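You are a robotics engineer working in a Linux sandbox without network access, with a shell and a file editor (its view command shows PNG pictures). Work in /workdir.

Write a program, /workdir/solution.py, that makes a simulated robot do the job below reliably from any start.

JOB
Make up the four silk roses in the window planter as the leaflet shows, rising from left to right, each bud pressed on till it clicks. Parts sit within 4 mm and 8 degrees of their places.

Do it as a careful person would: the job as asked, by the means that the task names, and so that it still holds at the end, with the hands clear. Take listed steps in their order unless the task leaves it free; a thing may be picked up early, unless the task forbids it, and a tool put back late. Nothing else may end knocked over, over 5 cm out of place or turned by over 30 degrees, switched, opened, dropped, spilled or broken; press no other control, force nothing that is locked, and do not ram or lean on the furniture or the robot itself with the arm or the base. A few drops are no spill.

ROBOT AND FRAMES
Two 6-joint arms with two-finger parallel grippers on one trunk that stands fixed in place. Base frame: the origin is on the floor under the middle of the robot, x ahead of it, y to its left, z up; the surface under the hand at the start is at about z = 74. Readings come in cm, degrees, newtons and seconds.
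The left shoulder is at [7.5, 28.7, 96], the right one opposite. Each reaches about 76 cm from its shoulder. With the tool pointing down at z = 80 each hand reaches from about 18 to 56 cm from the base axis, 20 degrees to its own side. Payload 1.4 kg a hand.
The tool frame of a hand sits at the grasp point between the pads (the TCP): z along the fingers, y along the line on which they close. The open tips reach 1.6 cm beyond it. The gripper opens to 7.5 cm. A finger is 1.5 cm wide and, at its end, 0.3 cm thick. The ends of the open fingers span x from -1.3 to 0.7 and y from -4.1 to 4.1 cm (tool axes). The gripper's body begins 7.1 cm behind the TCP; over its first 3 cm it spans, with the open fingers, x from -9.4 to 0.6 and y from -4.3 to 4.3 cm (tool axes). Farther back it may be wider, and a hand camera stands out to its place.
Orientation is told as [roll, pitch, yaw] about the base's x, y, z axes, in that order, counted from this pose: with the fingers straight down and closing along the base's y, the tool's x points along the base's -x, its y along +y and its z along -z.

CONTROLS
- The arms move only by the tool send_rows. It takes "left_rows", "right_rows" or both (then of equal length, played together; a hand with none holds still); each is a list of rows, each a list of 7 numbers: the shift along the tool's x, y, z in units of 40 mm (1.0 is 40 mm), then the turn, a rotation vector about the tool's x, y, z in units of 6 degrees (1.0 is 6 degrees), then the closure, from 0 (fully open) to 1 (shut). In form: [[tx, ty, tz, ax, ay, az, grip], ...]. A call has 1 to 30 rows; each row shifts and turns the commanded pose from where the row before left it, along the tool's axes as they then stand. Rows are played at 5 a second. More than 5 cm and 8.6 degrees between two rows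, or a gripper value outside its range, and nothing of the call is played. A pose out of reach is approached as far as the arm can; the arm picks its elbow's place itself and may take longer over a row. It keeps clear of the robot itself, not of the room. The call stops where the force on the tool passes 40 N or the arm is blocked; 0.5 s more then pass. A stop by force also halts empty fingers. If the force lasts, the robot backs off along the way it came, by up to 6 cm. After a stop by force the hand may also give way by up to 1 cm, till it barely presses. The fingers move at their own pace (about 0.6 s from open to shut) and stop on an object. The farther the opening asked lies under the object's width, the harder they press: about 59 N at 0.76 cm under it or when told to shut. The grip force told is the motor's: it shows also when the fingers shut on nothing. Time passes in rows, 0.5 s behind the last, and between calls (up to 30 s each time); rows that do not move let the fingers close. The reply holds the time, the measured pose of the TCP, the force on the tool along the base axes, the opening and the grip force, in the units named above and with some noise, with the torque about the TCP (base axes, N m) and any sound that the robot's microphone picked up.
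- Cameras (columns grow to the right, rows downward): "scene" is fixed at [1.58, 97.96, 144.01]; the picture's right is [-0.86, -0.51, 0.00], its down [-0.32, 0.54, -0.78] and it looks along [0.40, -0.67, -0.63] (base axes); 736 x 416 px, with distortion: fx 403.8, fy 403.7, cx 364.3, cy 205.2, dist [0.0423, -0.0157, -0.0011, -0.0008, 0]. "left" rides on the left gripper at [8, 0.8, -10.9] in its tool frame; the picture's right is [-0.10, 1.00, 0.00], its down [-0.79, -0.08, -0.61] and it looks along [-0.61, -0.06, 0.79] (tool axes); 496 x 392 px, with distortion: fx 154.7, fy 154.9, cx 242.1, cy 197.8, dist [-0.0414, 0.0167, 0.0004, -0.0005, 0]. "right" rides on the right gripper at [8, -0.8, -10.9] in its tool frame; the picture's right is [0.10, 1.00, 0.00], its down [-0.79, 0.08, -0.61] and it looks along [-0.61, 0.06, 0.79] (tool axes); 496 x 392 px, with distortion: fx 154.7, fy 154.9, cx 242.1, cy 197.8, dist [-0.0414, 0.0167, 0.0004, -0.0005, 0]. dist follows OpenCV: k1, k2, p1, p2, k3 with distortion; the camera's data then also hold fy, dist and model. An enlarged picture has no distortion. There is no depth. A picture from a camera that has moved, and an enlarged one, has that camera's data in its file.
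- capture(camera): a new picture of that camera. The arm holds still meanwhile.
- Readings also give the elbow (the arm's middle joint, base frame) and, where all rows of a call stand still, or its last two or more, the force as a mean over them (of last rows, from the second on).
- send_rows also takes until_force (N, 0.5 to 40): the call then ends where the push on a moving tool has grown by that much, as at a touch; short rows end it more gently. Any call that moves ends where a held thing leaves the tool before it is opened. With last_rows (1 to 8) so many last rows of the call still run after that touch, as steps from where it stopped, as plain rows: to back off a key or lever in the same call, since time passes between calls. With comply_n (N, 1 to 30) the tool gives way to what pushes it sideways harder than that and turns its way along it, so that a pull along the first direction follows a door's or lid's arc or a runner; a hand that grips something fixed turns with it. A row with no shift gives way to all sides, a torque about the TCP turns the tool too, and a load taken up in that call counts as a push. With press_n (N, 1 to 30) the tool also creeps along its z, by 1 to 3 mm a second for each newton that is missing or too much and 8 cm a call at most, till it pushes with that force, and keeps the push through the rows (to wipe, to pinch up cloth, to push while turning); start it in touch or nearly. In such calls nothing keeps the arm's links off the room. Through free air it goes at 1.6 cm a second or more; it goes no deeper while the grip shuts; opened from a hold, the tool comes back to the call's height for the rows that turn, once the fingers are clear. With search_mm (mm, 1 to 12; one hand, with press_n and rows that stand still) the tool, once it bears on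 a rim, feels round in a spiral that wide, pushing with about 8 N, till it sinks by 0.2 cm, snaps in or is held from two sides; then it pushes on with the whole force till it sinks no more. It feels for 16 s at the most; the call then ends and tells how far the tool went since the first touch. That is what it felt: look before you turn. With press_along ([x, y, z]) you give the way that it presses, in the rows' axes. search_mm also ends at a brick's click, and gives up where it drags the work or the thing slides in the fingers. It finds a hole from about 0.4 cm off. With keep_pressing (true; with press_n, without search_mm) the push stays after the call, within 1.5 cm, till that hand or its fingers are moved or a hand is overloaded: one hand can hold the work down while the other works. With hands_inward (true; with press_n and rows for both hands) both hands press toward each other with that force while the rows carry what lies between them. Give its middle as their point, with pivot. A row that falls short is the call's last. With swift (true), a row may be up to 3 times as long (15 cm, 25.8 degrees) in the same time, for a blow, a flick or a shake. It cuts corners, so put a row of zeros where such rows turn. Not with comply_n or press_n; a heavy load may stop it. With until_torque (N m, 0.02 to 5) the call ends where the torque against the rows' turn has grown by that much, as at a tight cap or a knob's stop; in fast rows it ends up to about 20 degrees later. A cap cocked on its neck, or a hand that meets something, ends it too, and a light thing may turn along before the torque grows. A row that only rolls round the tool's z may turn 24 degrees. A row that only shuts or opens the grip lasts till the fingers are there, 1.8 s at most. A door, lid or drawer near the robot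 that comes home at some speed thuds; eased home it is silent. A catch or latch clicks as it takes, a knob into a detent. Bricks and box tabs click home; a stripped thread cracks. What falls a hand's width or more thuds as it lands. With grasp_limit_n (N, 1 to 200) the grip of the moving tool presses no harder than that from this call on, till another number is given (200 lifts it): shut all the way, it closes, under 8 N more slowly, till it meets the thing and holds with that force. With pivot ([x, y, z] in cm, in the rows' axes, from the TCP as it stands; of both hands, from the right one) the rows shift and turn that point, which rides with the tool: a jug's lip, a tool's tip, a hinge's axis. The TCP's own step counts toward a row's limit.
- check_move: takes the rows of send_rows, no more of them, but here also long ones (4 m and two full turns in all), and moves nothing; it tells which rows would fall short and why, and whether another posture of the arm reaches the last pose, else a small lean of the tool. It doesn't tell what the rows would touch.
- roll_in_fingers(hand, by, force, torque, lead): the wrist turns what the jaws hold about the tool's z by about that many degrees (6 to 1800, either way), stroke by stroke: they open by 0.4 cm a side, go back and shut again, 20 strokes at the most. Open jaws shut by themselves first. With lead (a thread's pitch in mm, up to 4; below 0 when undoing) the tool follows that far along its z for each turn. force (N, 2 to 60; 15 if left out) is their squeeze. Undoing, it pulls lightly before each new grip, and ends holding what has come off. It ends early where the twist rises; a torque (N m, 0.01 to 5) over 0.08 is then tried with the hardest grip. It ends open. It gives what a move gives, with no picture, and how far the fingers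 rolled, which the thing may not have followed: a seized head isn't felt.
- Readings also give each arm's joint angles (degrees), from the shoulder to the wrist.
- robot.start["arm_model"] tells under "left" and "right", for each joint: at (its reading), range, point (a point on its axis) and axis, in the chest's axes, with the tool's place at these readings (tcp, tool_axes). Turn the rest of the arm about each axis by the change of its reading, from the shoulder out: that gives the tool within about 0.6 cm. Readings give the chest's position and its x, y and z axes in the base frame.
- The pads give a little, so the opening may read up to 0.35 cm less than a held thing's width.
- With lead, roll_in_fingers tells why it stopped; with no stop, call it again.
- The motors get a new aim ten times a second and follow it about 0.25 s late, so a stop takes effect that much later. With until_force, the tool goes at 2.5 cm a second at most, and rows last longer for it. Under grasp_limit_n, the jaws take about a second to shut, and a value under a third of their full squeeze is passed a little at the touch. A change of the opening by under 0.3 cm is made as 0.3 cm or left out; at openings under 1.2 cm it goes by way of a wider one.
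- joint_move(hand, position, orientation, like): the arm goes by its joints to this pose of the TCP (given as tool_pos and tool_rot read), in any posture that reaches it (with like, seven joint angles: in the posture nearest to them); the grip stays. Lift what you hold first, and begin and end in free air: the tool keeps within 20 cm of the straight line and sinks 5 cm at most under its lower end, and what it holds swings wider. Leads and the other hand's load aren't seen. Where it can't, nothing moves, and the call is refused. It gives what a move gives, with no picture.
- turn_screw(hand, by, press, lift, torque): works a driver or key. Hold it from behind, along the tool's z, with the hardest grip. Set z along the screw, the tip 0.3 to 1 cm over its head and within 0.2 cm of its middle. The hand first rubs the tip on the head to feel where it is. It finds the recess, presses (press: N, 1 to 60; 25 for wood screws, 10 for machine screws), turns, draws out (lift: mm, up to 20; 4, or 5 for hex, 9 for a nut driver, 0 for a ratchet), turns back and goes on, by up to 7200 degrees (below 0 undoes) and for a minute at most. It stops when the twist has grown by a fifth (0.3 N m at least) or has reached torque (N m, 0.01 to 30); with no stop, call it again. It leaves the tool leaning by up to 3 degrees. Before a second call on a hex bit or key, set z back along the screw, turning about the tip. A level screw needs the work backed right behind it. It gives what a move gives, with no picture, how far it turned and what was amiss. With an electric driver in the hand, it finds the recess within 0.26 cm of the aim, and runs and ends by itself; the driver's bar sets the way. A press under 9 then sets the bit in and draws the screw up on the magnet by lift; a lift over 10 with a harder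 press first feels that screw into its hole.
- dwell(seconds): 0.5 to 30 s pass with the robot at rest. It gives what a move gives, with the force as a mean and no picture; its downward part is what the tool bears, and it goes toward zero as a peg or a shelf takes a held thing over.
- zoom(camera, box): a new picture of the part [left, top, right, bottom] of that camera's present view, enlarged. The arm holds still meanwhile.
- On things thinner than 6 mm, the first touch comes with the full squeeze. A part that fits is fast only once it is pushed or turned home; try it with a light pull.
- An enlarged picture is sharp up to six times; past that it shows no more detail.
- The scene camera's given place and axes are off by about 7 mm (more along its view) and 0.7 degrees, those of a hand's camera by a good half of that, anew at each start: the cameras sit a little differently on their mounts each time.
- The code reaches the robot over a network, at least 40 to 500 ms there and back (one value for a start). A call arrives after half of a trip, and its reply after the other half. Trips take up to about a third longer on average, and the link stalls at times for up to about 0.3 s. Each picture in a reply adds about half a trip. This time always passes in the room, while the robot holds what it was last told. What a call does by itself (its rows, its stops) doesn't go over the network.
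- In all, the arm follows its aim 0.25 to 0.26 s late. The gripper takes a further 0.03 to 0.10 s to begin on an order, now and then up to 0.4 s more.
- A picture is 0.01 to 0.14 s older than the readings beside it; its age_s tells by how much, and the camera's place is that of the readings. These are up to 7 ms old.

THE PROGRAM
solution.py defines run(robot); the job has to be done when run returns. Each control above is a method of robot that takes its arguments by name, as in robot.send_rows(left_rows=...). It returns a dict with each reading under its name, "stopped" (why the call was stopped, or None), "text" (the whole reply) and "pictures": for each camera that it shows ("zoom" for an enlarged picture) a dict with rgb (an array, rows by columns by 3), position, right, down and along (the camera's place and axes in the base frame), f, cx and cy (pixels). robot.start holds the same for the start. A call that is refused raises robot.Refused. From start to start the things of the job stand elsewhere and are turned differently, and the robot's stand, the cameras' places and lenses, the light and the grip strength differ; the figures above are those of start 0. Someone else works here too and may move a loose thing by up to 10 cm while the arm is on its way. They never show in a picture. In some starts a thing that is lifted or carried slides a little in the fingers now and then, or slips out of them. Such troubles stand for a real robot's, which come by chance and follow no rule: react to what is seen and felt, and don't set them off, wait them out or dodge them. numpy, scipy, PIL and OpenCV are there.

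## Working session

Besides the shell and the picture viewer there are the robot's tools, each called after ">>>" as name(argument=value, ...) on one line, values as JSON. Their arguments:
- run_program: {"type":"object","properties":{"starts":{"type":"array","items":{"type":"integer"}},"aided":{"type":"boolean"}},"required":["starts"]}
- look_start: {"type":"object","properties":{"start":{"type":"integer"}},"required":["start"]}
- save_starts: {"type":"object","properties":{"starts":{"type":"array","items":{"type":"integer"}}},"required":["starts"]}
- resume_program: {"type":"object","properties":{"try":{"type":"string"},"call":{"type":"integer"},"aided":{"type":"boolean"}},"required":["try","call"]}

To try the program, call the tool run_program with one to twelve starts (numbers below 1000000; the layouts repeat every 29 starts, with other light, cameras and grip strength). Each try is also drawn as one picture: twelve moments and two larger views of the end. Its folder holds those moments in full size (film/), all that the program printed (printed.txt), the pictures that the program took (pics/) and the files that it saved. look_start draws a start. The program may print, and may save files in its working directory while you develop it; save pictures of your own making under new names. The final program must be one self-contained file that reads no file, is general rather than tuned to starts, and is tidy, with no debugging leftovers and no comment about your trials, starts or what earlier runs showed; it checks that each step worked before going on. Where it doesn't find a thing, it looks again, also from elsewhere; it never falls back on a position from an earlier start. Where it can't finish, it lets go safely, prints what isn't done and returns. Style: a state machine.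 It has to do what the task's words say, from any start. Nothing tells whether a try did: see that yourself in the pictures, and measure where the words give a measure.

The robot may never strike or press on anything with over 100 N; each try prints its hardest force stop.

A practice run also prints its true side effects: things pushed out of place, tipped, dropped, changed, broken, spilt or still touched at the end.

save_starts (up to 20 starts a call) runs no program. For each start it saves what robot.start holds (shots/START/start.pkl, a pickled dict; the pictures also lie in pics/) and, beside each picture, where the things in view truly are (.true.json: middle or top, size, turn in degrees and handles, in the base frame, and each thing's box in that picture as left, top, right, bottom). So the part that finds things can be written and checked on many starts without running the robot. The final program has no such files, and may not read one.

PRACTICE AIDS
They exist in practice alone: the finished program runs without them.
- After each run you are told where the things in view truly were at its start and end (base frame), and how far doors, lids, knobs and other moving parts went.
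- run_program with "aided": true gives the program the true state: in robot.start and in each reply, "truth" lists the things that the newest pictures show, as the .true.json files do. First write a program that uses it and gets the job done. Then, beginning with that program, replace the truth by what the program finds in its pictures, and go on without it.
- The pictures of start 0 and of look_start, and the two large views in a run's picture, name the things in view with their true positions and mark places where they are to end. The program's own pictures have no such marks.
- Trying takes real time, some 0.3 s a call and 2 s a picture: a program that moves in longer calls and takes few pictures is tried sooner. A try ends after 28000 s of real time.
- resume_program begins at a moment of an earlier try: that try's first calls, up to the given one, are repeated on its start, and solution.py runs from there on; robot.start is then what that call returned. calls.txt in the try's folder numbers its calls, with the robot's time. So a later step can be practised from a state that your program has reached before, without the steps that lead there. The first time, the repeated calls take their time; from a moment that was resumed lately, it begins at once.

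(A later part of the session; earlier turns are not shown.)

```bash
cd /workdir && cat src/00_head.py src/10_geom.py src/20_view.py
```

```text
"""Makes up the planter of four silk roses with two arms.

The robot first calibrates its arms from its own pictures and maps the table. A state machine
then takes the parts in the leaflet's order (stems, sprigs, calyxes, petal rings, buds), sets each
in its place by sight and touch, and checks it before it goes on. Parts that lie the wrong way up,
or out of reach of the hand that fits them, are first set down and taken anew.

Lengths are in cm and angles in radians; poses are 4 x 4 matrices in the base frame.
"""
import copy
import functools
import itertools
from dataclasses import dataclass, replace
from enum import Enum, auto

import cv2
import numpy as np
from scipy import ndimage
from scipy.spatial import cKDTree
from scipy.spatial.transform import Rotation

# ---------------------------------------------------------------------------------------------
# Geometry
# ---------------------------------------------------------------------------------------------

DEG = np.pi / 180
X, Y, Z = np.eye(3)
TABLE_Z = 74.0
TOOL_DOWN = np.diag([-1.0, 1.0, -1.0])


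def norm(v):
    return np.sqrt(np.einsum("...i,...i", v, v))


def unit(v):
    return np.asarray(v, float) / (norm(v)[..., None] + 1e-12)


def angle_between(a, b):
    return np.arccos(np.clip((unit(a) * unit(b)).sum(-1), -1, 1))


def wrapped(angle):
    return (angle + np.pi) % (2 * np.pi) - np.pi


def rot(vector):
    return cv2.Rodrigues(np.asarray(vector, float))[0]


def rotvec(R):
    return Rotation.from_matrix(R).as_rotvec()


def about(axis, angle):
    """Rotation about coordinate axis 0, 1 or 2, for one angle or an array of them."""
    i, j = (axis + 1) % 3, (axis + 2) % 3
    R = np.zeros(np.shape(angle) + (3, 3))
    R[..., axis, axis] = 1
    R[..., i, i] = R[..., j, j] = np.cos(angle)
    R[..., j, i] = np.sin(angle)
    R[..., i, j] = -R[..., j, i]
    return R


def swing(a, b):
    """The smallest rotation that takes direction a to direction b."""
    axis = np.cross(a, b)
    if norm(axis) < 1e-9:
        axis = np.cross(a, [0.6, 0.8, 0.1])
    return rot(unit(axis) * angle_between(a, b))


def pose(R, p):
    T = np.zeros(np.broadcast_shapes(np.shape(R)[:-2], np.shape(p)[:-1]) + (4, 4))
    T[..., :3, :3], T[..., :3, 3], T[..., 3, 3] = R, p, 1
    return T


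def spun(angle):
    return pose(about(2, angle), np.zeros(3))


def turned(R, centre):
    return pose(R, centre - R @ centre)


def inverse(T):
    R = T[..., :3, :3].swapaxes(-1, -2)
    return pose(R, -(R @ T[..., :3, 3:])[..., 0])


def shifted(T, by):
    return pose(T[..., :3, :3], T[..., :3, 3] + by)


def transform(T, points):
    """Points (one, or n x 3) carried by one pose or by each of a stack of poses."""
    points = np.asarray(points, float)
    if points.ndim == 1:
        return T[..., :3, :3] @ points + T[..., :3, 3]
    return points @ T[..., :3, :3].swapaxes(-1, -2) + T[..., None, :3, 3]


def straight(A, B, step=1.0, turn=5 * DEG):
    """Poses along the straight way from A to B, without A."""
    shift, spin = B[:3, 3] - A[:3, 3], rotvec(A[:3, :3].T @ B[:3, :3])
    n = int(max(norm(shift) / step, norm(spin) / turn)) + 1
    return np.array([pose(A[:3, :3] @ rot(spin * s), A[:3, 3] + shift * s)
                     for s in np.arange(1, n + 1) / n])


def lattice(low, high, step):
    """Points that fill a box, faces included."""
    axes = [np.linspace(a, b, int(np.ceil((b - a) / step - 1e-9)) + 1) for a, b in zip(low, high)]
    return np.stack(np.meshgrid(*axes, indexing="ij"), -1).reshape(-1, 3)


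def corners(low, high):
    return np.array(list(itertools.product(*zip(low, high))), float)


def thinned(points, count):
    """So many of the points, spread as widely as can be, beginning with the first."""
    chosen, distance = [0], np.full(len(points), np.inf)
    while len(chosen) < min(count, len(points)):
        distance = np.minimum(distance, norm(points - points[chosen[-1]]))
        chosen.append(distance.argmax())
    return points[chosen]


def lathe(profile, sides=32):
    """Circles about z, from (radius, height) pairs."""
    a = np.arange(sides) * 2 * np.pi / sides
    return np.concatenate([np.c_[r * np.cos(a), r * np.sin(a), np.full(sides, z)] for r, z in profile])


# ---------------------------------------------------------------------------------------------
# The arms: kinematics, and the errors between the motors' readings and the true hand
# ---------------------------------------------------------------------------------------------

SHOULDER = {"left": np.array([6.0, 30.0, 96.0]), "right": np.array([6.0, -30.0, 96.0])}
UPPER_ARM, FOREARM, FOREARM_BEND, WRIST_LINK, SHOULDER_LINK = 26.4, 25.23, 13.76 * DEG, 7.4, 2.0
WRIST_TO_TCP = np.array([4.4, 0.0, 16.63])
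# Joints: azimuth, shoulder, elbow, wrist pitch, wrist swing, roll.
JOINT_LOW = np.array([-140, -88, 32, -88, -88, -118]) * DEG
JOINT_HIGH = np.array([140, 118, 175, 88, 88, 118]) * DEG
JOINT_USUAL = np.array([0, 10, 90, 60, 0, 0]) * DEG
CAMERA_MOUNT = {"left": pose(rot(np.array([-28.41, -31.38, 91.83]) * DEG), [8.0, 0.79, -11.03]),
                "right": pose(rot(np.array([-30.54, -27.74, 81.17]) * DEG), [8.0, -0.79, -10.9])}


def link_frames(side, q, flaws=np.tile(np.eye(4), (5, 1, 1))):
    """Poses at the shoulder, the elbow, the wrist's two pivots and the TCP."""
    q = np.moveaxis(q, -1, 0)
    base = pose(np.eye(3), SHOULDER[side]) @ flaws[0] @ spun(q[0])
    shoulder = base @ flaws[1] @ pose(about(1, q[1]), SHOULDER_LINK * X)
    elbow = shoulder @ pose(about(1, q[2] - FOREARM_BEND), UPPER_ARM * Z) @ flaws[2]
    pitch = elbow @ pose(about(1, q[3] + FOREARM_BEND), FOREARM * Z) @ flaws[3]
    wrist = pitch @ pose(about(0, q[4]), WRIST_LINK * Z) @ flaws[4] @ spun(q[5])
    return shoulder, elbow, pitch, wrist, wrist @ pose(np.eye(3), WRIST_TO_TCP)


def forward(side, q):
    return link_frames(side, q)[-1]


def joints_for(side, T):
    """Joint angles for TCP poses; the elbow comes out straight where a pose is out of reach."""
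    R = T[..., :3, :3]
    w = T[..., :3, 3] - R @ WRIST_TO_TCP - SHOULDER[side]
    azimuth = np.arctan2(w[..., 1], w[..., 0])
    M = about(2, -azimuth) @ R
    pitch = np.arctan2(M[..., 0, 2], M[..., 2, 2]) % (2 * np.pi)
    out = norm(w[..., :2]) - SHOULDER_LINK - WRIST_LINK * np.sin(pitch)
    up = w[..., 2] - WRIST_LINK * np.cos(pitch)
    c = np.clip((out ** 2 + up ** 2 - UPPER_ARM ** 2 - FOREARM ** 2) / (2 * UPPER_ARM * FOREARM), -1, 1)
    bend = np.arccos(c)
    shoulder = np.arctan2(out, up) - np.arctan2(FOREARM * np.sin(bend), UPPER_ARM + FOREARM * c)
    elbow = bend + FOREARM_BEND
    return np.stack([azimuth, shoulder, elbow, pitch - shoulder - elbow,
                     -np.arcsin(np.clip(M[..., 1, 2], -1, 1)), np.arctan2(M[..., 1, 0], M[..., 1, 1])], -1)


def gravity_torques(side, q):
    """Rough torques (N m) of the links' weights about the joints."""
    shoulder, elbow, pitch, wrist, _ = link_frames(side, q)
    joints = [(shoulder, 1), (elbow, 1), (pitch, 1), (pitch @ pose(np.eye(3), WRIST_LINK * Z), 0), (wrist, 2)]
    weights = [(13.7, transform(shoulder, UPPER_ARM / 2 * Z)), (9.8, transform(elbow, FOREARM / 2 * Z)),
               (4.6, transform(pitch, WRIST_LINK / 2 * Z)), (3.9, transform(wrist, 2 * Z)),
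               (6.9, transform(wrist, [-0.5, 0, 8]))]
    torques = np.zeros(np.shape(q))
    for j, (frame, axis) in enumerate(joints):
        moment = sum(newtons * (centre - frame[..., :3, 3]) for newtons, centre in weights[j:])
        torques[..., j + 1] = (np.cross(Z, moment) * frame[..., :3, axis]).sum(-1) / 100
    return torques


class ArmModel:
    """Where the hand and its camera truly are, given the joint angles that the motors read."""

    # Rows of six: the joints' offsets, sag per N m, play and gain; then turn and shift of the camera,
    # of the arm's base and of its four links.
    USUAL = np.r_[np.zeros(6), np.array([0, 0.04, 0.12, 0.22, 0.35, 0]) * DEG,
                  np.array([0, 0, 0, 0.12, 0.15, 0.3]) * DEG, np.zeros(42)]
    SPREAD = np.r_[np.array([0.5, 0.6, 0.6, 3, 3, 3]) * DEG, np.array([1e-3, 0.03, 0.08, 0.2, 0.4, 1e-3]) * DEG,
                   np.array([1e-3, 0.03, 1e-3, 0.08, 0.12, 0.15]) * DEG, [0.002, 0.002, 0.003, 0.003, 0.006, 0.002],
                   np.repeat([0.35 * DEG, 0.35, 0.3 * DEG, 1.0] + [0.12 * DEG, 0.06] * 4, 3)]

    def __init__(self, side):
        self.side = side
        self.fingers = np.eye(4)         # the TCP as the camera shows it, in the modelled TCP's frame
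        self.white = np.ones(3)          # the table's colour in this hand's camera
        self.set_errors(self.USUAL)

    def set_errors(self, errors):
        self.errors = errors
        camera, *self.flaws = [pose(rot(row[:3]), row[3:]) for row in errors[24:].reshape(-1, 6)]
        self.mount = CAMERA_MOUNT[self.side] @ camera

    def move_world(self, T):
        """Carries everything that this model tells along by the rigid motion T."""
        base = pose(np.eye(3), SHOULDER[self.side])
        flaw = inverse(base) @ T @ base @ self.flaws[0]
        self.set_errors(np.r_[self.errors[:30], rotvec(flaw[:3, :3]), flaw[:3, 3], self.errors[36:]])

    def flange(self, q):
        offset, sag, play, gain = self.errors[:24].reshape(4, 6)
        load = gravity_torques(self.side, q)
        true = q + offset + sag * load + play * np.tanh(load / 0.05) + gain * (q - JOINT_USUAL)
        return link_frames(self.side, true, self.flaws)[-1]

    def tool(self, q):
        return self.flange(q) @ self.fingers

    def camera(self, q):
        return self.flange(q) @ self.mount

    def camera_in_tool(self):
        return inverse(self.fingers) @ self.mount

    def posture(self, T):
        """The arm's true joint angles, roughly, with the hand truly at T."""
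        return joints_for(self.side, shifted(T, -self.flaws[0][:3, 3]))

    def joints(self, T):
        """The readings at which the hand is truly at T."""
        goal = self.posture(T)
        q = goal - self.errors[:6]
        for _ in range(3):
            q = q + goal - self.posture(self.tool(q))
        return q

    def slack(self, T):
        """Angle left to the nearest joint limit at true poses T; negative where out of reach."""
        true = self.posture(T)
        q = true - self.errors[:6]
        return np.minimum(np.minimum(q - JOINT_LOW, JOINT_HIGH - q).min(-1), true[..., 2] - JOINT_LOW[2])


# ---------------------------------------------------------------------------------------------
# Pictures
# ---------------------------------------------------------------------------------------------

FULL_OPEN = 7.5
# Sections through a finger: tool z, its x from and to, its thickness. First all that it fills,
# then its tip as the hand's camera sees it.
FINGER_SECTIONS = [(1.6, -0.55, 0.58, 0.33), (-0.8, -2.7, 0.58, 1.1), (-2.9, -5.0, 0.58, 2.5),
                   (-4.6, -9.3, 0.58, 4.0), (-7.0, -9.3, 0.58, 4.0)]
TIP_SECTIONS = [(1.6, -0.47, 0.55, 0.27), (-0.85, -2.48, 0.55, 0.76), (-2.9, -5.0, 0.55, 1.54)]
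PLAIN, GREEN, YELLOW, PINK, RED, VIOLET, WOOD, PALE, DARK, HIDDEN = range(10)
# Hue from and to (degrees), saturation from and to, once the table has been made grey.
COLOUR_RANGES = {WOOD: (18, 40, 0.24, 0.62), PALE: (50, 76, 0.14, 0.42), YELLOW: (39, 58, 0.42, 1.01),
                 GREEN: (72, 160, 0.2, 1.01), PINK: (-50, -11, 0.22, 1.01), RED: (-11, 10, 0.5, 1.01),
                 VIOLET: (-130, -60, 0.17, 1.01)}


def finger_pieces(opening, sections):
    pieces = []
    for sign in (-1, 1):
        cuts = [[(x, sign * (opening / 2 + y), z) for x in (x0, x1) for y in (0, thick)]
                for z, x0, x1, thick in sections]
        pieces += [np.array(a + b) for a, b in zip(cuts, cuts[1:])]
    return pieces


def gripper_pieces(opening):
    """The fingers and the gripper's body as convex pieces in the tool frame."""
    return [corners([-9.4, -5.0, -9.0], [0.6, 5.0, -6.3]), corners([-7.4, -3.0, -15.0], [-1.4, 3.0, -9.0]),
            *finger_pieces(opening, FINGER_SECTIONS)]


def camera_pose(picture):
    u, _, v = np.linalg.svd(np.array([picture["right"], picture["down"], picture["along"]]).T)
    return pose(u @ v, picture["position"])


class View:
    """An enlarged picture from a hand's camera; other_hand is the other arm's model, joints and opening."""

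    def __init__(self, model, picture, opening, other_hand):
        self.model, self.opening, self.other_hand = model, opening, other_hand
        self.rgb = np.ascontiguousarray(picture["rgb"], np.uint8)
        self.f, self.centre = picture["f"], np.array([picture["cx"], picture["cy"]])
        self.K = np.array([[self.f, 0, self.centre[0]], [0, self.f, self.centre[1]], [0, 0, 1]])
        self.size = np.array(self.rgb.shape[1::-1])
        self.q = joints_for(model.side, camera_pose(picture) @ inverse(CAMERA_MOUNT[model.side]))
        self.refresh()

    def shades(self):
        """Each pixel's hue, saturation and value."""
        balanced = cv2.GaussianBlur(self.rgb.astype(np.float32), (0, 0), 0.8) / self.model.white.astype(np.float32)
        hue, saturation, value = cv2.split(cv2.cvtColor(balanced, cv2.COLOR_RGB2HSV))
        return np.where(hue < 180, hue, hue - 360), saturation, value

    def refresh(self):
        """Works out the camera's pose and each pixel's colour class from the arm's present model."""
        self.T = self.model.camera(self.q)
        self.eye, self.tool = self.T[:3, 3], self.model.tool(self.q)
        hue, saturation, value = self.shades()
        self.labels = np.zeros(hue.shape, np.uint8)
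        for colour, (h0, h1, s0, s1) in COLOUR_RANGES.items():
            self.labels[(hue >= h0) & (hue < h1) & (saturation >= s0) & (saturation < s1)] = colour
        self.labels[(hue >= 26) & (hue < 40) & (saturation >= 0.62)] = YELLOW
        self.labels[saturation * value < 6] = PLAIN
        model, q, opening = self.other_hand
        hands = ((self.tool, self.opening), (model.tool(q), opening))
        self.hide([transform(T, piece) for T, width in hands for piece in gripper_pieces(width)])

    def hide(self, pieces, spare=()):
        margin = 2 * int(self.f / 250) + 3
        covered = cv2.dilate(self.silhouette(pieces), np.ones((margin, margin))) > 0
        if spare:
            covered &= cv2.dilate(np.isin(self.labels, spare).astype(np.uint8), np.ones((15, 15))) == 0
        self.labels = np.where(covered, HIDDEN, self.labels)

    def without(self, pieces, spare=()):
        """A copy in which nothing counts that lies before or behind the convex pieces, but the spared colours."""
        view = copy.copy(self)
        view.hide(pieces, spare)
        return view

    def with_brass(self):
        """A copy in which all shades of brass count as yellow."""
        view = copy.copy(self)
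        view.labels = np.where(self.labels == WOOD, YELLOW, self.labels)
        return view

    def without_moss(self, piece):
        """A copy in which the planter's dull green top, this piece, counts as plain, and shadows on it not at all."""
        view, green = copy.copy(self), (self.labels == GREEN) & (self.silhouette([piece]) > 0)
        _, saturation, value = self.shades() if green.any() else np.zeros(3)
        if (dull := green & (saturation < 0.4)).any():
            view.labels = np.where(green & (saturation < min(np.median(saturation[dull]), 0.34) + 0.08), PLAIN, view.labels)
            view.labels[green & (value < 0.65 * np.median(value[dull]))] = HIDDEN
        return view

    def thickened(self, colour, pixels):
        """A copy in which the colour reaches so many pixels farther."""
        view = copy.copy(self)
        near = cv2.distanceTransform((self.labels != colour).astype(np.uint8), cv2.DIST_L2, 3) < pixels + 0.4
        view.labels = np.where(near, colour, self.labels)
        return view

    def project(self, points):
        """Pixels of points; those behind the camera come out far off the picture."""
        local = (points - self.eye) @ self.T[:3, :3]
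        return local[..., :2] / np.maximum(local[..., 2:], 0.05) * self.f + self.centre

    def depth(self, points):
        return (points - self.eye) @ self.T[:3, 2]

    def rays(self, pixels):
        flat = (np.asarray(pixels, float) - self.centre) / self.f
        return unit(np.concatenate([flat, np.ones(flat.shape[:-1] + (1,))], -1) @ self.T[:3, :3].T)

    def on_level(self, pixels, z):
        rays = self.rays(pixels)
        return self.eye + rays * (z - self.eye[2]) / np.minimum(rays[..., 2:], -1e-3)

    def contains(self, pixels, margin=0):
        inside = (pixels >= margin) & (pixels <= self.size - 1 - margin)
        return inside[..., 0] & inside[..., 1]

    def lookup(self, image, pixels, outside):
        inside = self.contains(pixels)
        spots = (pixels * inside[..., None] + 0.5).astype(int)
        return np.where(inside, image[spots[..., 1], spots[..., 0]], outside)

    def label_at(self, points):
        return self.lookup(self.labels, self.project(points), HIDDEN)

    def silhouette(self, pieces):
        mask = np.zeros(self.size[::-1], np.uint8)
        for piece in pieces:
            if (ahead := self.depth(piece) > 1).any():
                front, back = piece[ahead], piece[~ahead, None]
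                cuts = front + (back - front) * ((self.depth(front) - 1) / (self.depth(front) - self.depth(back)))[..., None]
                pixels = np.rint(self.project(np.vstack([front, *cuts])) * 8).astype(np.int32)
                cv2.fillConvexPoly(mask, cv2.convexHull(pixels), 1, shift=3)
        return mask
```

```bash
cd /workdir && cat src/25_shapes.py; cat dev/harness.py; cat build.sh
```

```text
# ---------------------------------------------------------------------------------------------
# The kit's parts. Each has its origin at the middle of its foot and z along its hole.
# ---------------------------------------------------------------------------------------------

@dataclass
class Piece:
    """A convex piece of a thing, its colour, and how far its true outline may be from this one."""
    points: np.ndarray
    colour: int
    roughness: float


def above(pieces, height):
    """What shows of an upright thing's pieces above a height."""
    return [Piece(np.maximum(piece.points, [-np.inf, -np.inf, height]), piece.colour, piece.roughness)
            for piece in pieces if piece.points[:, 2].max() > height + 0.1]


def leaf(heading, root, tip, width, arch, peak):
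    """A blade from root to tip (each radius and height), as two convex halves."""
    s = np.linspace(0, 1, 11)[:, None]
    root, tip = np.array([root[0], 0, root[1]]), np.array([tip[0], 0, tip[1]])
    face = np.cross(unit(tip - root), Y)
    rib = root + s * (tip - root) + arch * 4 * s * (1 - s) * face
    half = (width / 2 * np.sin(np.pi * s ** peak) + 0.02) * Y
    blade = np.stack([rib - half, rib - 0.04 * face, rib + half], 1) @ about(2, heading).T
    return [blade[:6].reshape(-1, 3), blade[5:].reshape(-1, 3)]


class Shape:
    """A turned body (convex profiles of radius and height) with any leaves set evenly round it."""

    def __init__(self, name, profiles, grip_width, grip_heights, depth, gap=1.5, grip_force=25, roughness=0.035,
                 lying=(90, 0), leaves=0, **blade):
        self.name, self.roughness, self.leaves = name, roughness, leaves
        self.grip_width, self.grip_heights, self.grip_force = grip_width, grip_heights, grip_force
        self.open_width = grip_width + 1.6
        self.depth = depth               # how far its foot goes past the stem's tip or the socket's rim
        self.hover = depth + gap         # how high over its seat it is lined up
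        self.lying = about(1, lying[0] * DEG) @ about(2, lying[1] * DEG)      # its attitude when laid on its side
        self.body = [lathe(profile) for profile in profiles]
        self.blades = [half for k in range(leaves) for half in leaf(2 * np.pi * (k / leaves + 0.25), **blade)]
        self.radii, self.heights = np.concatenate(profiles).T
        self.height = self.heights.max()
        self.middle = self.height / 2 * Z
        rings = [(self.radius_at(z), z) for z in np.linspace(0, self.height, int(self.height / 0.35) + 1)]
        self.core = np.concatenate([lathe([(r, z)], int(r * 14) + 3) for r, z in rings])
        self.skin = np.concatenate([self.core, *self.blades])
        self.extent = norm(self.skin - self.middle).max()
        ribs = [half[7::9] for half in self.blades]
        self.marrow = np.concatenate([thinned(self.core * 0.95 + 0.05 * self.middle, 24), *ribs, *ribs])
        around = self.core + 0.7 * unit(self.core - np.clip(self.core, 0.8 * Z, (self.height - 0.8) * Z))
        self.halo = thinned(around[cKDTree(self.skin).query(around)[0] > 0.5], 24)

    def radius_at(self, z):
        return np.interp(z, self.heights, self.radii)

    def pieces(self, colour, T=np.eye(4)):
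        return ([Piece(transform(T, points), colour, self.roughness) for points in self.body]
                + [Piece(transform(T, points), colour, 0.07) for points in self.blades])

    def attitudes(self):
        """Rotations that cover every way in which it can lie."""
        step = np.pi / np.ceil(np.pi / min(1.3 / self.extent, 18 * DEG))
        spins = np.arange(0, 2 * np.pi / self.leaves, step) if self.leaves else [0]
        angles = [(heading, tilt, spin) for tilt in np.arange(0, np.pi + 0.01, step) for spin in spins
                  for heading in np.linspace(0, 2 * np.pi, int(2 * np.pi * abs(np.sin(tilt)) / step) + 2)[:-1]]
        return Rotation.from_euler("ZYZ", angles).as_matrix()


SPIKE = 7.2                              # a stem's thin end, from its collar to its tip


def stem_shape(name, length):
    collar = length - SPIKE
    return Shape(name, [[(0.25, 0), (0.395, 0.2), (0.395, collar - 0.6)],
                        [(0.395, collar - 0.6), (0.59, collar - 0.2), (0.59, collar)],
                        [(0.215, collar), (0.215, length - 0.2), (0.15, length - 0.06), (0.03, length)]],
                 grip_width=0.43, grip_heights=[length - 3.0, length - 5.0], depth=3.6)


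STEMS = [stem_shape(f"{name} stem", 13.2 + 2 * i) for i, name in enumerate(("short", "middle", "tall", "tallest"))]
SPRIG = Shape("leaf sprig", [[(0.54, 0), (0.54, 4.0)]], grip_width=1.08, grip_heights=[3.1, 2.4], depth=7.4,
              lying=(103, 0), leaves=2, root=(0.46, 0.48), tip=(4.2, 2.01), width=2.14, arch=0.265, peak=0.93)
CALYX = Shape("calyx", [[(0.6, 0), (0.88, 0.35), (0.9, 1.6)]],
              grip_width=3.3, grip_heights=[1.25], depth=3.4, grip_force=15,
              lying=(99, 18), leaves=5, root=(0.9, 1.39), tip=(1.8, 1.17), width=0.55, arch=0.04, peak=0.65)
RING = Shape("petal ring", [[(0.95, 0), (2.03, 0.6), (2.56, 1.1), (2.8, 2.15), (2.57, 2.39)]],
             grip_width=5.6, grip_heights=[2.0], depth=1.8, grip_force=12, roughness=0.1, lying=(104, 0))
BUD = Shape("bud", [[(0.82, 0), (1.18, 0.6), (1.37, 1.1), (1.57, 2.2), (1.54, 3.46), (1.37, 3.59)]],
            grip_width=3.1, grip_heights=[2.8], depth=1.1, gap=3.8, grip_force=50, roughness=0.06)
ROSE_COLOURS = [YELLOW, PINK, RED, VIOLET]                          # from left to right
COLOUR_NAMES = {GREEN: "", YELLOW: "yellow ", PINK: "pink ", RED: "red ", VIOLET: "violet "}

PLANTER_HALF = np.array([16.0, 4.0])
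SOCKETS = np.array([[x, 0.0, 5.0] for x in (-12, -4, 4, 12)])       # from left to right
SOCKET_RIMS = [Piece(lathe([(0.9, -0.14), (0.9, 0)]) + socket, YELLOW, 0.04) for socket in SOCKETS]
MOSS = corners([-16.5, -4.5, 4.0], [16.5, 4.5, 5.3])
LEAF_HEADING = 50 * DEG                                             # a sprig's turn against the planter
RACK_HALF = np.array([9.0, 3.0])
RACK_HOLES = np.array([[x, 0.0, 0.8] for x in (-6.75, -2.25, 2.25, 6.75)])
TRAY_HALVES = np.array([(13.2, 2.6), (12.3, 2.6), (10.9, 3.05)])
PLANTER_HEIGHT, RACK_HEIGHT, TRAY_HEIGHT, PIN_HEIGHT = 5.0, 3.5, 1.2, 1.1


# ---------------------------------------------------------------------------------------------
# Fitting a thing's outline to pictures
# ---------------------------------------------------------------------------------------------

def outline(view, pieces, T):
    """Points on the visible outline of the pieces at T, their outward normals in the picture, and their piece."""
    placed = [transform(T, piece.points) for piece in pieces]
    points, normals, owners = [np.zeros((0, 3))], [np.zeros((0, 2))], [np.zeros(0, int)]
    for index, piece in enumerate(placed):
        pixels = view.project(piece)
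        if view.depth(piece).min() < 2 or (pixels.max(0) < 0).any() or (pixels.min(0) > view.size).any():
            continue
        hull = cv2.convexHull(pixels.astype(np.float32), returnPoints=False).ravel()
        if min(cv2.minAreaRect(pixels[hull].astype(np.float32))[1]) < 3 and pieces[index].roughness > 0.05:
            continue                     # a blade hardly shows edge on
        following = np.r_[hull[1:], hull[0]]
        edges = pixels[following] - pixels[hull]
        ends = np.cumsum(norm(edges))
        along = np.arange(1.0, ends[-1], 3.0)
        edge = np.searchsorted(ends, along)
        back = ((ends[edge] - along) / norm(edges)[edge])[:, None]
        points.append(piece[hull[edge]] * back + piece[following[edge]] * (1 - back))
        normals.append(edges[edge, ::-1] * [1, -1])
        owners.append(np.full(len(edge), index))
    points, normals, owners = map(np.concatenate, (points, normals, owners))
    pixels, normals = view.project(points), unit(normals)
    beyond = pixels + 2.5 * normals
    seen = view.contains(pixels, 4) & (view.lookup(view.silhouette(placed), beyond, 0) == 0)
    for spots in (beyond, pixels - 2.5 * normals):
        seen &= view.lookup(view.labels, spots, HIDDEN) != HIDDEN
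    return points[seen], normals[seen], owners[seen]


def edge_offsets(view, pixels, normals, colours, reach):
    """How far out along each normal its colour ends (pixels), and whether it does so within reach."""
    steps = np.arange(-reach - 4, reach + 5)
    labels = view.lookup(view.labels, pixels[:, None] + normals[:, None] * steps[:, None], HIDDEN)
    own = labels == colours[:, None]
    inside, outside = np.cumsum(own, 1), np.cumsum(~own & (labels != HIDDEN), 1)
    places = steps[3:-3] + 0.5
    clarity = np.minimum(inside[:, 3:-3] - inside[:, :-6], outside[:, 6:] - outside[:, 3:-3])
    best = (clarity - 1.5 * abs(places) / (reach + 2)).argmax(1)
    fine = places[best, None] + np.arange(-4, 4.1, 0.5)
    spots = (pixels[:, None] + normals[:, None] * fine[..., None]).astype(np.float32)
    profile = cv2.remap(view.rgb, spots[..., 0], spots[..., 1], cv2.INTER_LINEAR, borderMode=cv2.BORDER_REPLICATE)
    change = ndimage.gaussian_filter1d(profile.astype(float), 1.2, axis=1, order=1, mode="nearest")
    slope = (change * unit(change[:, 5:13].sum(1, keepdims=True))).sum(-1)
    weight = np.maximum(slope - 0.6 * slope.max(1, keepdims=True), 0) + 1e-9
    return (fine * weight).sum(1) / weight.sum(1), clarity[np.arange(len(best)), best] >= 2


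@dataclass
class Fit:
    T: np.ndarray
    found: np.ndarray                    # for each view, the length of outline that lies on an edge
    sought: np.ndarray                   # for each view, the length of outline in sight
    doubt: float                         # how far off its place may still be

    @property
    def agreement(self):
        return self.found.sum() / (self.sought.sum() + 0.5)

    @property
    def merit(self):
        return self.found.sum() * self.agreement ** 3


def fit_outline(pieces, T, views, spread, slack=0.6, steps=7, blur=0.03):
    """Moves pose T till the pieces' outline lies on edges in the views, sought up to slack away.

    spread tells how far T may be off: three turns about its own axes, then three shifts along the base's.
    blur tells how well the views agree with each other.
    """
    pivot = np.concatenate([piece.points for piece in pieces]).mean(0)
    colours, roughness = np.array([(piece.colour, piece.roughness) for piece in pieces]).T
    start, prior = T, np.diag(np.asarray(spread, float) ** -2)
    for step in range(steps):
        search = max(slack * 0.7 ** step, 0.1)
        centre, R = transform(T, pivot), T[:3, :3]
        H = prior.copy()
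        g = -prior @ np.r_[rotvec(start[:3, :3].T @ R), centre - transform(start, pivot)]
        lengths = np.zeros((2, len(views)))
        for k, view in enumerate(views):
            points, normals, owners = outline(view, pieces, T)
            if len(points) < 5:
                continue
            pixels = view.project(points)
            outward = np.c_[normals, -(normals * (pixels - view.centre)).sum(1) / view.f] @ view.T[:3, :3].T
            pixel, outward = view.depth(points) / view.f / norm(outward), unit(outward)
            noise = np.sqrt(roughness[owners] ** 2 + (0.5 * pixel) ** 2 + blur ** 2)
            reach = int(max(search, 2 * noise.max()) / np.median(pixel)) + 1
            offsets, found = edge_offsets(view, pixels, normals, colours[owners], reach)
            gaps = offsets * pixel
            weight = found / noise ** 2 / (1 + (gaps / np.maximum(2 * noise, search / 2)) ** 2) ** 2
            weight *= min(1.0, 20 / len(points))
            J = np.c_[np.cross(points - centre, outward) @ R, outward]
            H += J.T @ (J * weight[:, None])
            g += J.T @ (weight * gaps)
            lengths[:, k] = 3 * (pixel * found / (1 + (gaps / noise / 2) ** 4)).sum(), 3 * pixel.sum()
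        move = np.linalg.solve(H, g)
        R = R @ rot(move[:3])
        T = pose(R, centre + move[3:] - R @ pivot)
    return Fit(T, *lengths, np.sqrt(np.linalg.eigvalsh(np.linalg.inv(H)[3:, 3:])[-1]))


def locate(pieces, T, view, turns=(1e-4, 1e-4, 1e-4), reach=1.6):
    """Fits the pieces to one view, after trying all shifts up to reach across the line of sight."""
    points, normals, owners = outline(view, pieces, T)
    if len(points) > 5:
        points, normals, owners = (values[::len(values) // 150 + 1] for values in (points, normals, owners))
        colours, roughness = np.array([(piece.colour, piece.roughness) for piece in pieces])[owners].T
        shifts = lattice([-reach, -reach, 0], [reach, reach, 0], 0.1) @ swing(Z, points.mean(0) - view.eye).T
        pixels = view.project(points + shifts[:, None])
        band = normals * ((0.1 + roughness) * view.f / view.depth(points))[:, None]
        inner, outer = (view.lookup(view.labels, pixels + side * band, HIDDEN) for side in (-1, 1))
        scores = ((inner == colours) & (outer != colours) & (outer != HIDDEN)).mean(1)
        T = shifted(T, shifts[(scores - 0.08 * (norm(shifts) / reach) ** 2).argmax()])
    return fit_outline(pieces, T, [view], [*turns, 0.15, 0.15, 0.15], slack=0.4)


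def measure(pieces, T, views, spread):
    """The pose of the pieces, as placed in the first view and turned in all; None if a view doesn't show them."""
    middle = np.concatenate([piece.points for piece in pieces]).mean(0)
    views = [copy.copy(view) for view in views]
    for view in views:
        fit = locate(pieces, T, view, spread[:3])
        note(' see', fit, transform(fit.T - T, middle))  #DEV
        if fit.agreement < 0.4:
            return None
        if view is views[0]:
            T = shifted(T, transform(fit.T - T, middle))
        else:
            view.eye = view.eye - transform(fit.T - T, middle)
    fit = fit_outline(pieces, T, views, spread, slack=0.5)
    note(' measure', fit)  #DEV
    return fit.T


def offset_between(pieces, views, others, other_views):
    """How much farther than thought the other pieces lie from the first, or None if that can't be seen.

    Both are found in each picture, so that an error in its camera's place drops out.
    """
    directions, offsets = [], []
    middle = np.concatenate([piece.points for piece in others]).mean(0)
    for view, other_view in zip(views, other_views):
        fits = locate(pieces, np.eye(4), view), locate(others, np.eye(4), other_view)
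        note(' pair', *fits, fits[0].T[:3, 3], fits[1].T[:3, 3], 'sight', middle - view.eye)  #DEV
        if any(fit.agreement < 0.4 for fit in fits):
            return None
        level = unit(np.cross(middle - view.eye, Z))
        for direction in (level, 0.35 * np.cross(level, unit(middle - view.eye))):
            directions.append(direction)
            offsets.append(direction @ (fits[1].T - fits[0].T)[:3, 3])
    offset = np.linalg.lstsq(directions, offsets, rcond=None)[0]
    note(' offset', offset, 'res', norm(directions @ offset - offsets))  #DEV
    return offset if norm(directions @ offset - offsets) < 0.15 else None




# ---- dev harness ----
import pickle as _pk, traceback as _tb, time as _time, io as _io, base64 as _b64, re as _re, zlib as _zl
np.set_printoptions(precision=2,suppress=True,linewidth=220)
class Rec:
    def __init__(s,robot,n=0): s.robot=robot;s.start=robot.start;s.Refused=robot.Refused;s.n=n;s.f=open('rec.pkl','wb');s.t=robot.start.get('time',0);_pk.dump(('start',{},robot.start),s.f)
    def __getattr__(s,name):
        def call(**kw):
            r=getattr(s.robot,name)(**kw);s.n+=1;s.t=r.get('time',s.t)
            if r.get('stopped') or 'out of reach' in r['text']: note('STOP',r['text'][:260])
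            if name!='zoom' or KEEP_PICS: _pk.dump((name,kw,r),s.f);s.f.flush()
            if name!='zoom' and _snd(r['text']): note('SOUND',_snd(r['text']))
            return r
        return call
def _snd(t): return ' '.join(l for l in t.splitlines() if _re.search('sound|heard|click|thud|crack',l.lower()))[:150]
def sound(arm): return ''
def _fmt(a):
    if isinstance(a,Fit): return f'<{a.agreement:.2f} '+' '.join(f'{f:.1f}/{s:.1f}' for f,s in zip(a.found,a.sought))+f' d{a.doubt:.2f} #{getattr(a,"pic","")}>'
    return f'{a:.2f}' if isinstance(a,float) else str(a)
def note(*a):
    for x in a:
        if isinstance(x,Fit) and not hasattr(x,'pic'):
            _G['k']=x.pic=_G.get('k',0)+1
            pieces,views=x.used
            if views: cv2.imwrite(f'f{x.pic}.jpg',np.hstack([_draw(v,pieces,x.T,f'{x.pic} {a[0]}') for v in views[:4]]),[cv2.IMWRITE_JPEG_QUALITY,92])
    _G['log'].write(' '.join(map(_fmt,a))+'\n');_G['log'].flush()
def print(*a): note('PRINT',*a)
def _draw(v,pieces,T,title,size=300):
    P=transform(T,np.concatenate([p.points for p in pieces]));c=(P.min(0)+P.max(0))/2;r=norm(P-c).max()*1.1+1
    s=size/2/(r*v.f/max(v.depth(c),1));p=v.project(c);up=unit(v.project(c+0.3*Z+0.02*X)-p);R=np.array([[-up[1],up[0]],[-up[0],-up[1]]])*s
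    A=np.c_[R,size/2-R@p];src=v.rgb[...,::-1].copy();h=v.labels==HIDDEN;src[h,0]=np.minimum(src[h,0],225)+30
    im=cv2.warpAffine(src,A,(size,size),flags=cv2.INTER_CUBIC);im=(255*(im/255.)**.7).astype(np.uint8)
    for q in v.project(outline(v,pieces,T)[0])@A[:,:2].T+A[:,2]:
        x,y=np.rint(q).astype(int)
        if 0<=x<size and 0<=y<size: im[y,x]=(255,255,255) if (x+y)%2 else (0,0,255)
    cv2.putText(im,title,(2,12),0,.45,(255,0,0));return im
_fit=fit_outline
def fit_outline(pieces,T,views,*a,**k):
    f=_fit(pieces,T,views,*a,**k);f.used=pieces,views;return f
_G={};KEEP_PICS=True;RESUME=None;STOP=None
_SH=STEMS+[SPRIG,CALYX,RING,BUD]
_CL={c.__name__:c for c in (Job,Arm,ArmModel,World,Planner,Part,Block)}
def _freeze(job):
    objs=[];ids={}
    class P(_pk.Pickler):
        def persistent_id(s,o):
            if isinstance(o,Rec): return ('robot',0)
            if isinstance(o,Shape): return ('shape',_SH.index(o))
            if isinstance(o,State): return ('state',o.name)
            if type(o).__name__ in _CL:
                if id(o) not in ids: ids[id(o)]=len(objs);objs.append(o)
                return ('obj',ids[id(o)])
    out=[];objs.append(job);ids[id(job)]=0
    for o in objs:
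        b=_io.BytesIO();P(b).dump({k:v for k,v in o.__dict__.items() if k!='dbg'});out.append((type(o).__name__,b.getvalue()))
    return _zl.compress(_pk.dumps(out))
def _thaw(data,robot):
    data=_pk.loads(_zl.decompress(data));objs=[object.__new__(_CL[n]) for n,_ in data]
    class U(_pk.Unpickler):
        def persistent_load(s,p): return {'robot':lambda i:robot,'shape':_SH.__getitem__,'state':State.__getitem__,'obj':objs.__getitem__}[p[0]](p[1])
    for o,(_,b) in zip(objs,data): o.__dict__.update(U(_io.BytesIO(b)).load())
    return objs[0]
class _Stop(Exception): pass
def checkpoint(job):
    r=job.robot;done=sum(p.rose is not None for p in job.world.parts)
    note(f'== {job.state.name} call {r.n} t {r.t:.0f} cpu {_time.process_time():.0f} done {done}')
    _pk.dump((r.n,job.state.name,_freeze(job)),_G['st']);_G['st'].flush()
    if STOP and STOP(job,done): raise _Stop
def run(robot):
    _G['log']=open('log.txt','w');_G['st']=open('states.pkl','wb');job=None
    try:
        if RESUME: job=_thaw(_b64.b64decode(RESUME[1]),Rec(robot,RESUME[0]));patch(job)
        else: job=Job(Rec(robot))
        job.run()
    except _Stop: note('stopped by harness')
    except Exception: note('CRASH',_tb.format_exc())
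    note('END done',sum(p.rose is not None for p in job.world.parts),'t',job.robot.t,'cpu',_time.process_time())
def patch(job): pass
#!/bin/bash
# build.sh            -> dev/core.py (library for offline tests), solution.py (with logging harness + extra files)
# build.sh final      -> clean solution.py
cd /workdir; (cat src/*.py; echo 'def note(*a): pass'; echo 'def checkpoint(*a): pass') > dev/core.py
if [ "$1" = final ]; then cat src/*.py | grep -v '#DEV' > solution.py; else cat src/*.py dev/harness.py "$@" > solution.py; fi
```

```bash
cd /workdir && cat dev/ed.py dev/dl.py dev/t_why.py dev/t_cost.py; cat summ.py
```

```text
def sub(f,a,b,n=1):
    f='/workdir/src/'+[x for x in __import__('os').listdir('/workdir/src') if x.startswith(str(f))][0]
    s=open(f).read();assert s.count(a)>=1,(f,a);assert n==0 or s.count(a)==1,('many',a);open(f,'w').write(s.replace(a,b))
def between(f,a,b,new):
    f='/workdir/src/'+[x for x in __import__('os').listdir('/workdir/src') if x.startswith(str(f))][0]
    s=open(f).read();i=s.index(a);j=s.index(b,i);open(f,'w').write(s[:i]+new+s[j:])
from core import *
import pickle,sys,time,json,glob
sys.path.insert(0,'..');from mont import mont
np.set_printoptions(precision=2,suppress=True,linewidth=220)
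def records(run):
    out=[]
    with open(f'/workdir/runs/{run}/rec.pkl','rb') as f:
        while True:
            try: out.append(pickle.load(f))
            except Exception: return out
def rq(r,h): return joints_for(h,pose(Rotation.from_euler('xyz',r[h+'_tool_rot'],degrees=True).as_matrix()@TOOL_DOWN,r[h+'_tool_pos']))
def load(run,cal=True,models=None):
    if models is None:
        models={h:ArmModel(h) for h in SHOULDER}
        if cal:
            for h,(e,w,*f) in pickle.load(open(f'/workdir/dev/cal/{"L" if cal==2 else ""}{run}.pkl','rb')).items():
                models[h].set_errors(e);models[h].white=w
                if f: models[h].fingers=f[0]
    V=[]
    for n,(name,kw,r) in enumerate(records(run)):
        if 'left_tool_pos' in r: last=r
        if name=='zoom':
            h=kw['camera'];o='left' if h=='right' else 'right'
            v=View(models[h],r['pictures']['zoom'],last[h+'_gripper_width'],(models[o],rq(last,o),last[o+'_gripper_width']));v.n=n;v.box=kw['box'];V.append(v)
    return models,V
def truth(s):
    seen={}
    for f in sorted(glob.glob(f'/workdir/shots/{s%29}/pics/*.true.json')):
        for t in json.load(open(f))['things']: seen[(t['name'],tuple(t['centre']))]=t
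    return [seen[k] for k in sorted(seen)]
def tri(obs):
    A=np.zeros((3,3));b=np.zeros(3)
    for v,p in obs:
        d=v.rays(p);M=np.eye(3)-np.outer(d,d);A+=M;b+=M@v.eye
    x=np.linalg.solve(A,b);return x,np.array([norm(np.cross(x-v.eye,v.rays(p))) for v,p in obs])
def plane_view(v,o,ex,ey,w,h,s=60,grid=True):
    """warp picture onto plane o+a*ex+b*ey, a in w, b in h (b up)"""
    a,b=np.meshgrid(np.arange(w[0],w[1],1/s),np.arange(h[1],h[0],-1/s))
    px=v.project(o+a[...,None]*ex+b[...,None]*ey).astype(np.float32)
    im=cv2.remap(v.rgb[...,::-1].copy(),px[...,0],px[...,1],cv2.INTER_CUBIC);im=(255*(im/255.)**.7).astype(np.uint8)
    if grid:
        for x in np.arange(np.ceil(w[0]),w[1]):
            im[::3,int(round((x-w[0])*s))]=(255,255,0);cv2.putText(im,f'{x:.0f}',(int((x-w[0])*s)+2,10),0,.35,(0,0,255))
        for y in np.arange(np.floor(h[1]),h[0],-1):
            im[int(round((h[1]-y)*s)),::3]=(255,255,0);cv2.putText(im,f'{y:.0f}',(0,int((h[1]-y)*s)-2),0,.35,(0,0,255))
    return im
def draw(v,pieces,T,c=None,r=None,size=200,col=(0,0,255)):
    P=transform(T,np.concatenate([p.points for p in pieces]))
    c=(P.min(0)+P.max(0))/2 if c is None else c
    r=r or norm(P-c).max()*1.2
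    s=size/2/(r*v.f/max(v.depth(c),1));p=v.project(c);up=unit(v.project(c+0.3*Z+0.02*X)-p);R=np.array([[-up[1],up[0]],[-up[0],-up[1]]])*s
    A=np.c_[R,size/2-R@p]
    src=v.rgb[...,::-1].copy();src[v.labels==HIDDEN,0]=np.minimum(src[v.labels==HIDDEN,0],215)+40
    im=cv2.warpAffine(src,A,(size,size),flags=cv2.INTER_CUBIC);im=(255*(im/255.)**.75).astype(np.uint8)
    pts=outline(v,pieces,T)[0]
    for q in v.project(pts)@A[:,:2].T+A[:,2]:
        x,y=np.rint(q).astype(int)
        if 0<=x<size and 0<=y<size: im[y,x]=col if pieces[0].colour not in(RED,PINK) else (255,255,0)
    return im
def text(im,t,y=10): cv2.putText(im,t,(2,y),0,.38,(255,0,0));return im
def true_pose(t,shape):
    return pose(about(2,t['yaw']*DEG),np.array(t['centre'])-shape.middle)
def aims(run):
    """per send_rows call: (n, side, aim joint rows, q after, reply, kw)"""
    R=records(run);r=R[0][2];T={h:forward(h,rq(r,h)) for h in SHOULDER};out=[]
    for n,(name,kw,r) in enumerate(R):
        if name!='send_rows': continue
        for h in SHOULDER:
            A=[]
            for row in kw.get(h+'_rows',[]):
                row=np.array(row);T[h]=T[h]@pose(rot(row[3:6]*6*DEG),row[:3]*4);A.append(joints_for(h,T[h]))
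            if A: out.append((n,h,np.array(A),rq(r,h),r,kw))
    return out
def job_at(run,n,state=None):
    """the Job as it was at the last checkpoint at or before call n"""
    import core
    g=dict(core.__dict__);src=open('/workdir/dev/harness.py').read();exec(src,g)
    f=open(f'/workdir/runs/{run}/states.pkl','rb');hit=None
    while True:
        try: r=pickle.load(f)
        except EOFError: break
        if r[0]<=n and state in (None,r[1]): hit=r
    return g['_thaw'](hit[2],None)
def views_of(run,job):
    n0=pickle.load(open(f'/workdir/runs/{run}/states.pkl','rb'))[0]
    return {v.n+n0:v for v in load(run,models={a.side:a.model for a in job.arms})[1]}
_RC={}
def view_at(run,n,job):
    if run not in _RC: _RC.clear();_RC[run]=records(run)
    R=_RC[run];n-=pickle.load(open(f'/workdir/runs/{run}/states.pkl','rb'))[0]
    models={a.side:a.model for a in job.arms};name,kw,r=R[n];last=next(x[2] for x in R[n::-1] if 'left_tool_pos' in x[2])
    h=kw['camera'];o='left' if h=='right' else 'right'
    return View(models[h],r['pictures']['zoom'],last[h+'_gripper_width'],(models[o],rq(last,o),last[o+'_gripper_width']))
def threads(run,kinds):
    L=open(f'/workdir/runs/{run}/log.txt').read().split('\n');out=[]
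    for i,l in enumerate(L):
        if l.startswith('choose'): kind=l.split('[')[0].split()[-1]
        if l.startswith('== THREAD') and kind in kinds:
            j=i+1;T=[]
            while not L[j].startswith(('==','END')): T.append(L[j]);j+=1
            out.append((int(l.split()[3]),any('caught' in x for x in T)))
    return out
def recs(run):
    if run not in _RC: _RC.clear();_RC[run]=records(run)
    return _RC[run]
def last_views(run,n,job,k=2):
    R=recs(run);n0=pickle.load(open(f'/workdir/runs/{run}/states.pkl','rb'))[0]
    return [view_at(run,i,job) for i in [i for i in range(max(n-12,n0+1),n+1) if R[i-n0][0]=='zoom'][-k:]]
def loud(d='/tmp/o'):
    import core,os
    exec(open('/workdir/dev/harness.py').read().split('_G={};')[0],core.__dict__);core._G={'log':sys.stdout}
    os.makedirs(d,exist_ok=True);os.chdir(d)
def sheet(files,cols=1,out='/workdir/pics/m.png'):
    I=[cv2.imread(f) for f in files];w=max(i.shape[1] for i in I);I=[np.pad(i,((0,0),(0,w-i.shape[1]),(0,0))) for i in I];I+=[I[0]*0]*(-len(I)%cols)
    cv2.imwrite(out,np.vstack([np.hstack(I[i:i+cols]) for i in range(0,len(I),cols)]))
from t_plan2 import *
ims=[]
for s in map(int,sys.argv[1:]):
    W,arms=world(s);P=Planner(W,arms)
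    run=f'009_start{s}' if s<12 else [r for r in sorted(os.listdir('../runs')) if r.endswith(f'_start{s}') and r>'013'][0]
    V=None
    first=[P.grasp_costs(p,p.T).min() for p in W.parts]
    for i,p in enumerate(W.parts):
        if P.grasp_costs(p,p.T,[q for q in W.parts if q.shape is p.shape and q is not p]).min()>9.5:
            G,own=grasps_of(p.shape);print(s,p,p.middle,p.T[:3,2],'at first',first[i],'in planter',transform(inverse(W.planter.T),p.middle));res=[]
            for a in arms:
                T=p.T@G;sl=a.model.slack(T);sl6=a.model.slack(shifted(T,6*Z));ok=(own<np.inf)&(sl>-3*DEG)&(T[...,2,2]<.1)
                if not ok.any(): continue
                g=P.gaps(a,T[ok],p.shape.open_width,lift=6);g[:,44:]-=.3;idx=np.argwhere(ok);g0=P.gaps(a,T[ok],p.shape.open_width)
                for k in np.argsort(-np.minimum(g.min(1),0.7)-np.minimum(sl[ok],.1)*3)[:3]:
                    sp,kind=idx[k];t=T[sp,kind];b=g[k].argmin();print('   ',a.side,'pt',kind//36,'own %.1f lean %.0f side %.0f slack %.0f %.0f'%(own[sp,kind],np.arctan2(-t[2,0],-t[2,2])/DEG,np.arcsin(t[2,1])/DEG,sl[sp,kind]/DEG,sl6[sp,kind]/DEG),'gaps %.2f %.2f'%(g[k].min(),g0[k].min()),'bead',b,np.r_[body_beads(a.model,t,p.shape.open_width)[0],[0*Z]][b],(a.model.joints(t)/DEG).round())
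            V=V or load(run,models={a.side:a.model for a in arms})[1][:54]
            ims+=[text(draw(v,p.pieces(),p.T,r=12,size=300),f'{s} {p}') for v in best_views(V,p.middle,2)]
        p.T=P.seats(p,i%4)[0];p.rose=i%4
ims+=[ims[0]*0]*(-len(ims)%4)
cv2.imwrite('../pics/m.png',np.vstack([np.hstack(ims[i:i+4]) for i in range(0,len(ims),4)]))
print(len(hand_beads(1)))
from dl import *
def explain(run,pat,hit=0,top=5):
    L=open(f'../runs/{run}/log.txt').read().split('\n');i=[i for i,l in enumerate(L) if l.startswith('choose') and pat in l][hit]
    n=int(L[i-1].split()[3]);j=job_at(run,n,'CHOOSE');W,P=j.world,j.planner
    c=np.array(L[i].split('[')[1].split(']')[0].split(),float);p=min(W.placed(),key=lambda p:norm(p.middle-c));print(run,L[i],'tray',min(b.distance(p.middle) for b in W.trays).round(2))
    C=P.grasp_costs(p,p.T);G,own=grasps_of(p.shape);nk=40
    for f in np.argsort(C.ravel())[:top]:
        s,sp,k=np.unravel_index(f,C.shape);a=j.arms[s];t=p.T@G[sp,k];g=P.gaps(a,t[None],p.shape.open_width,lift=6)[0]
        print('  ',a.side,'cost %.1f pt %d own %.1f lean %.0f yaw %.0f'%(C[s,sp,k],k//nk,own[sp,k],np.arctan2(-t[2,0],-t[2,2])/DEG,np.arctan2(-t[0,1],t[1,1])/DEG),'finger',np.sort(g[:44])[:4],'body %.1f'%g[44:-1].min(),'self',np.array([own_gaps(a.model,raised(t,h))[0] for h in(0,1.5,3,6)]))
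    return j,p
if __name__=='__main__':
    explain('016_start17','21.66');explain('016_start17','21.62');explain('016_start2','19.72',top=3);explain('016_start11','21.57',top=3);explain('016_start3','calyx [18',top=3);explain('016_start28','calyx [18',top=3);explain('016_start17','red bud',top=3);explain('016_start8','calyx [20',top=3)
import sys,glob,re
for d in sorted(glob.glob(f'runs/{sys.argv[1]}*'),key=lambda d:int(d.split('start')[1])):
    out=[];call=0
    for l in open(d+'/log.txt'):
        if l.startswith('=='): call=l.split()[3]
        if l.startswith(('PRINT','CRASH','END')) or 'thud' in l:
            t=l.strip().replace('PRINT ','').replace('the ','').replace('; commanded pose is now measured one','')[:110]
            if out and out[-1][1]==t: out[-1][2]+=1
            else: out.append([call,t,1])
    print(d[5:],'clicks',open(d+'/log.txt').read().count('click'),' | '.join(f'{c} {t}'+(f' x{n}' if n>1 else '') for c,t,n in out))
```

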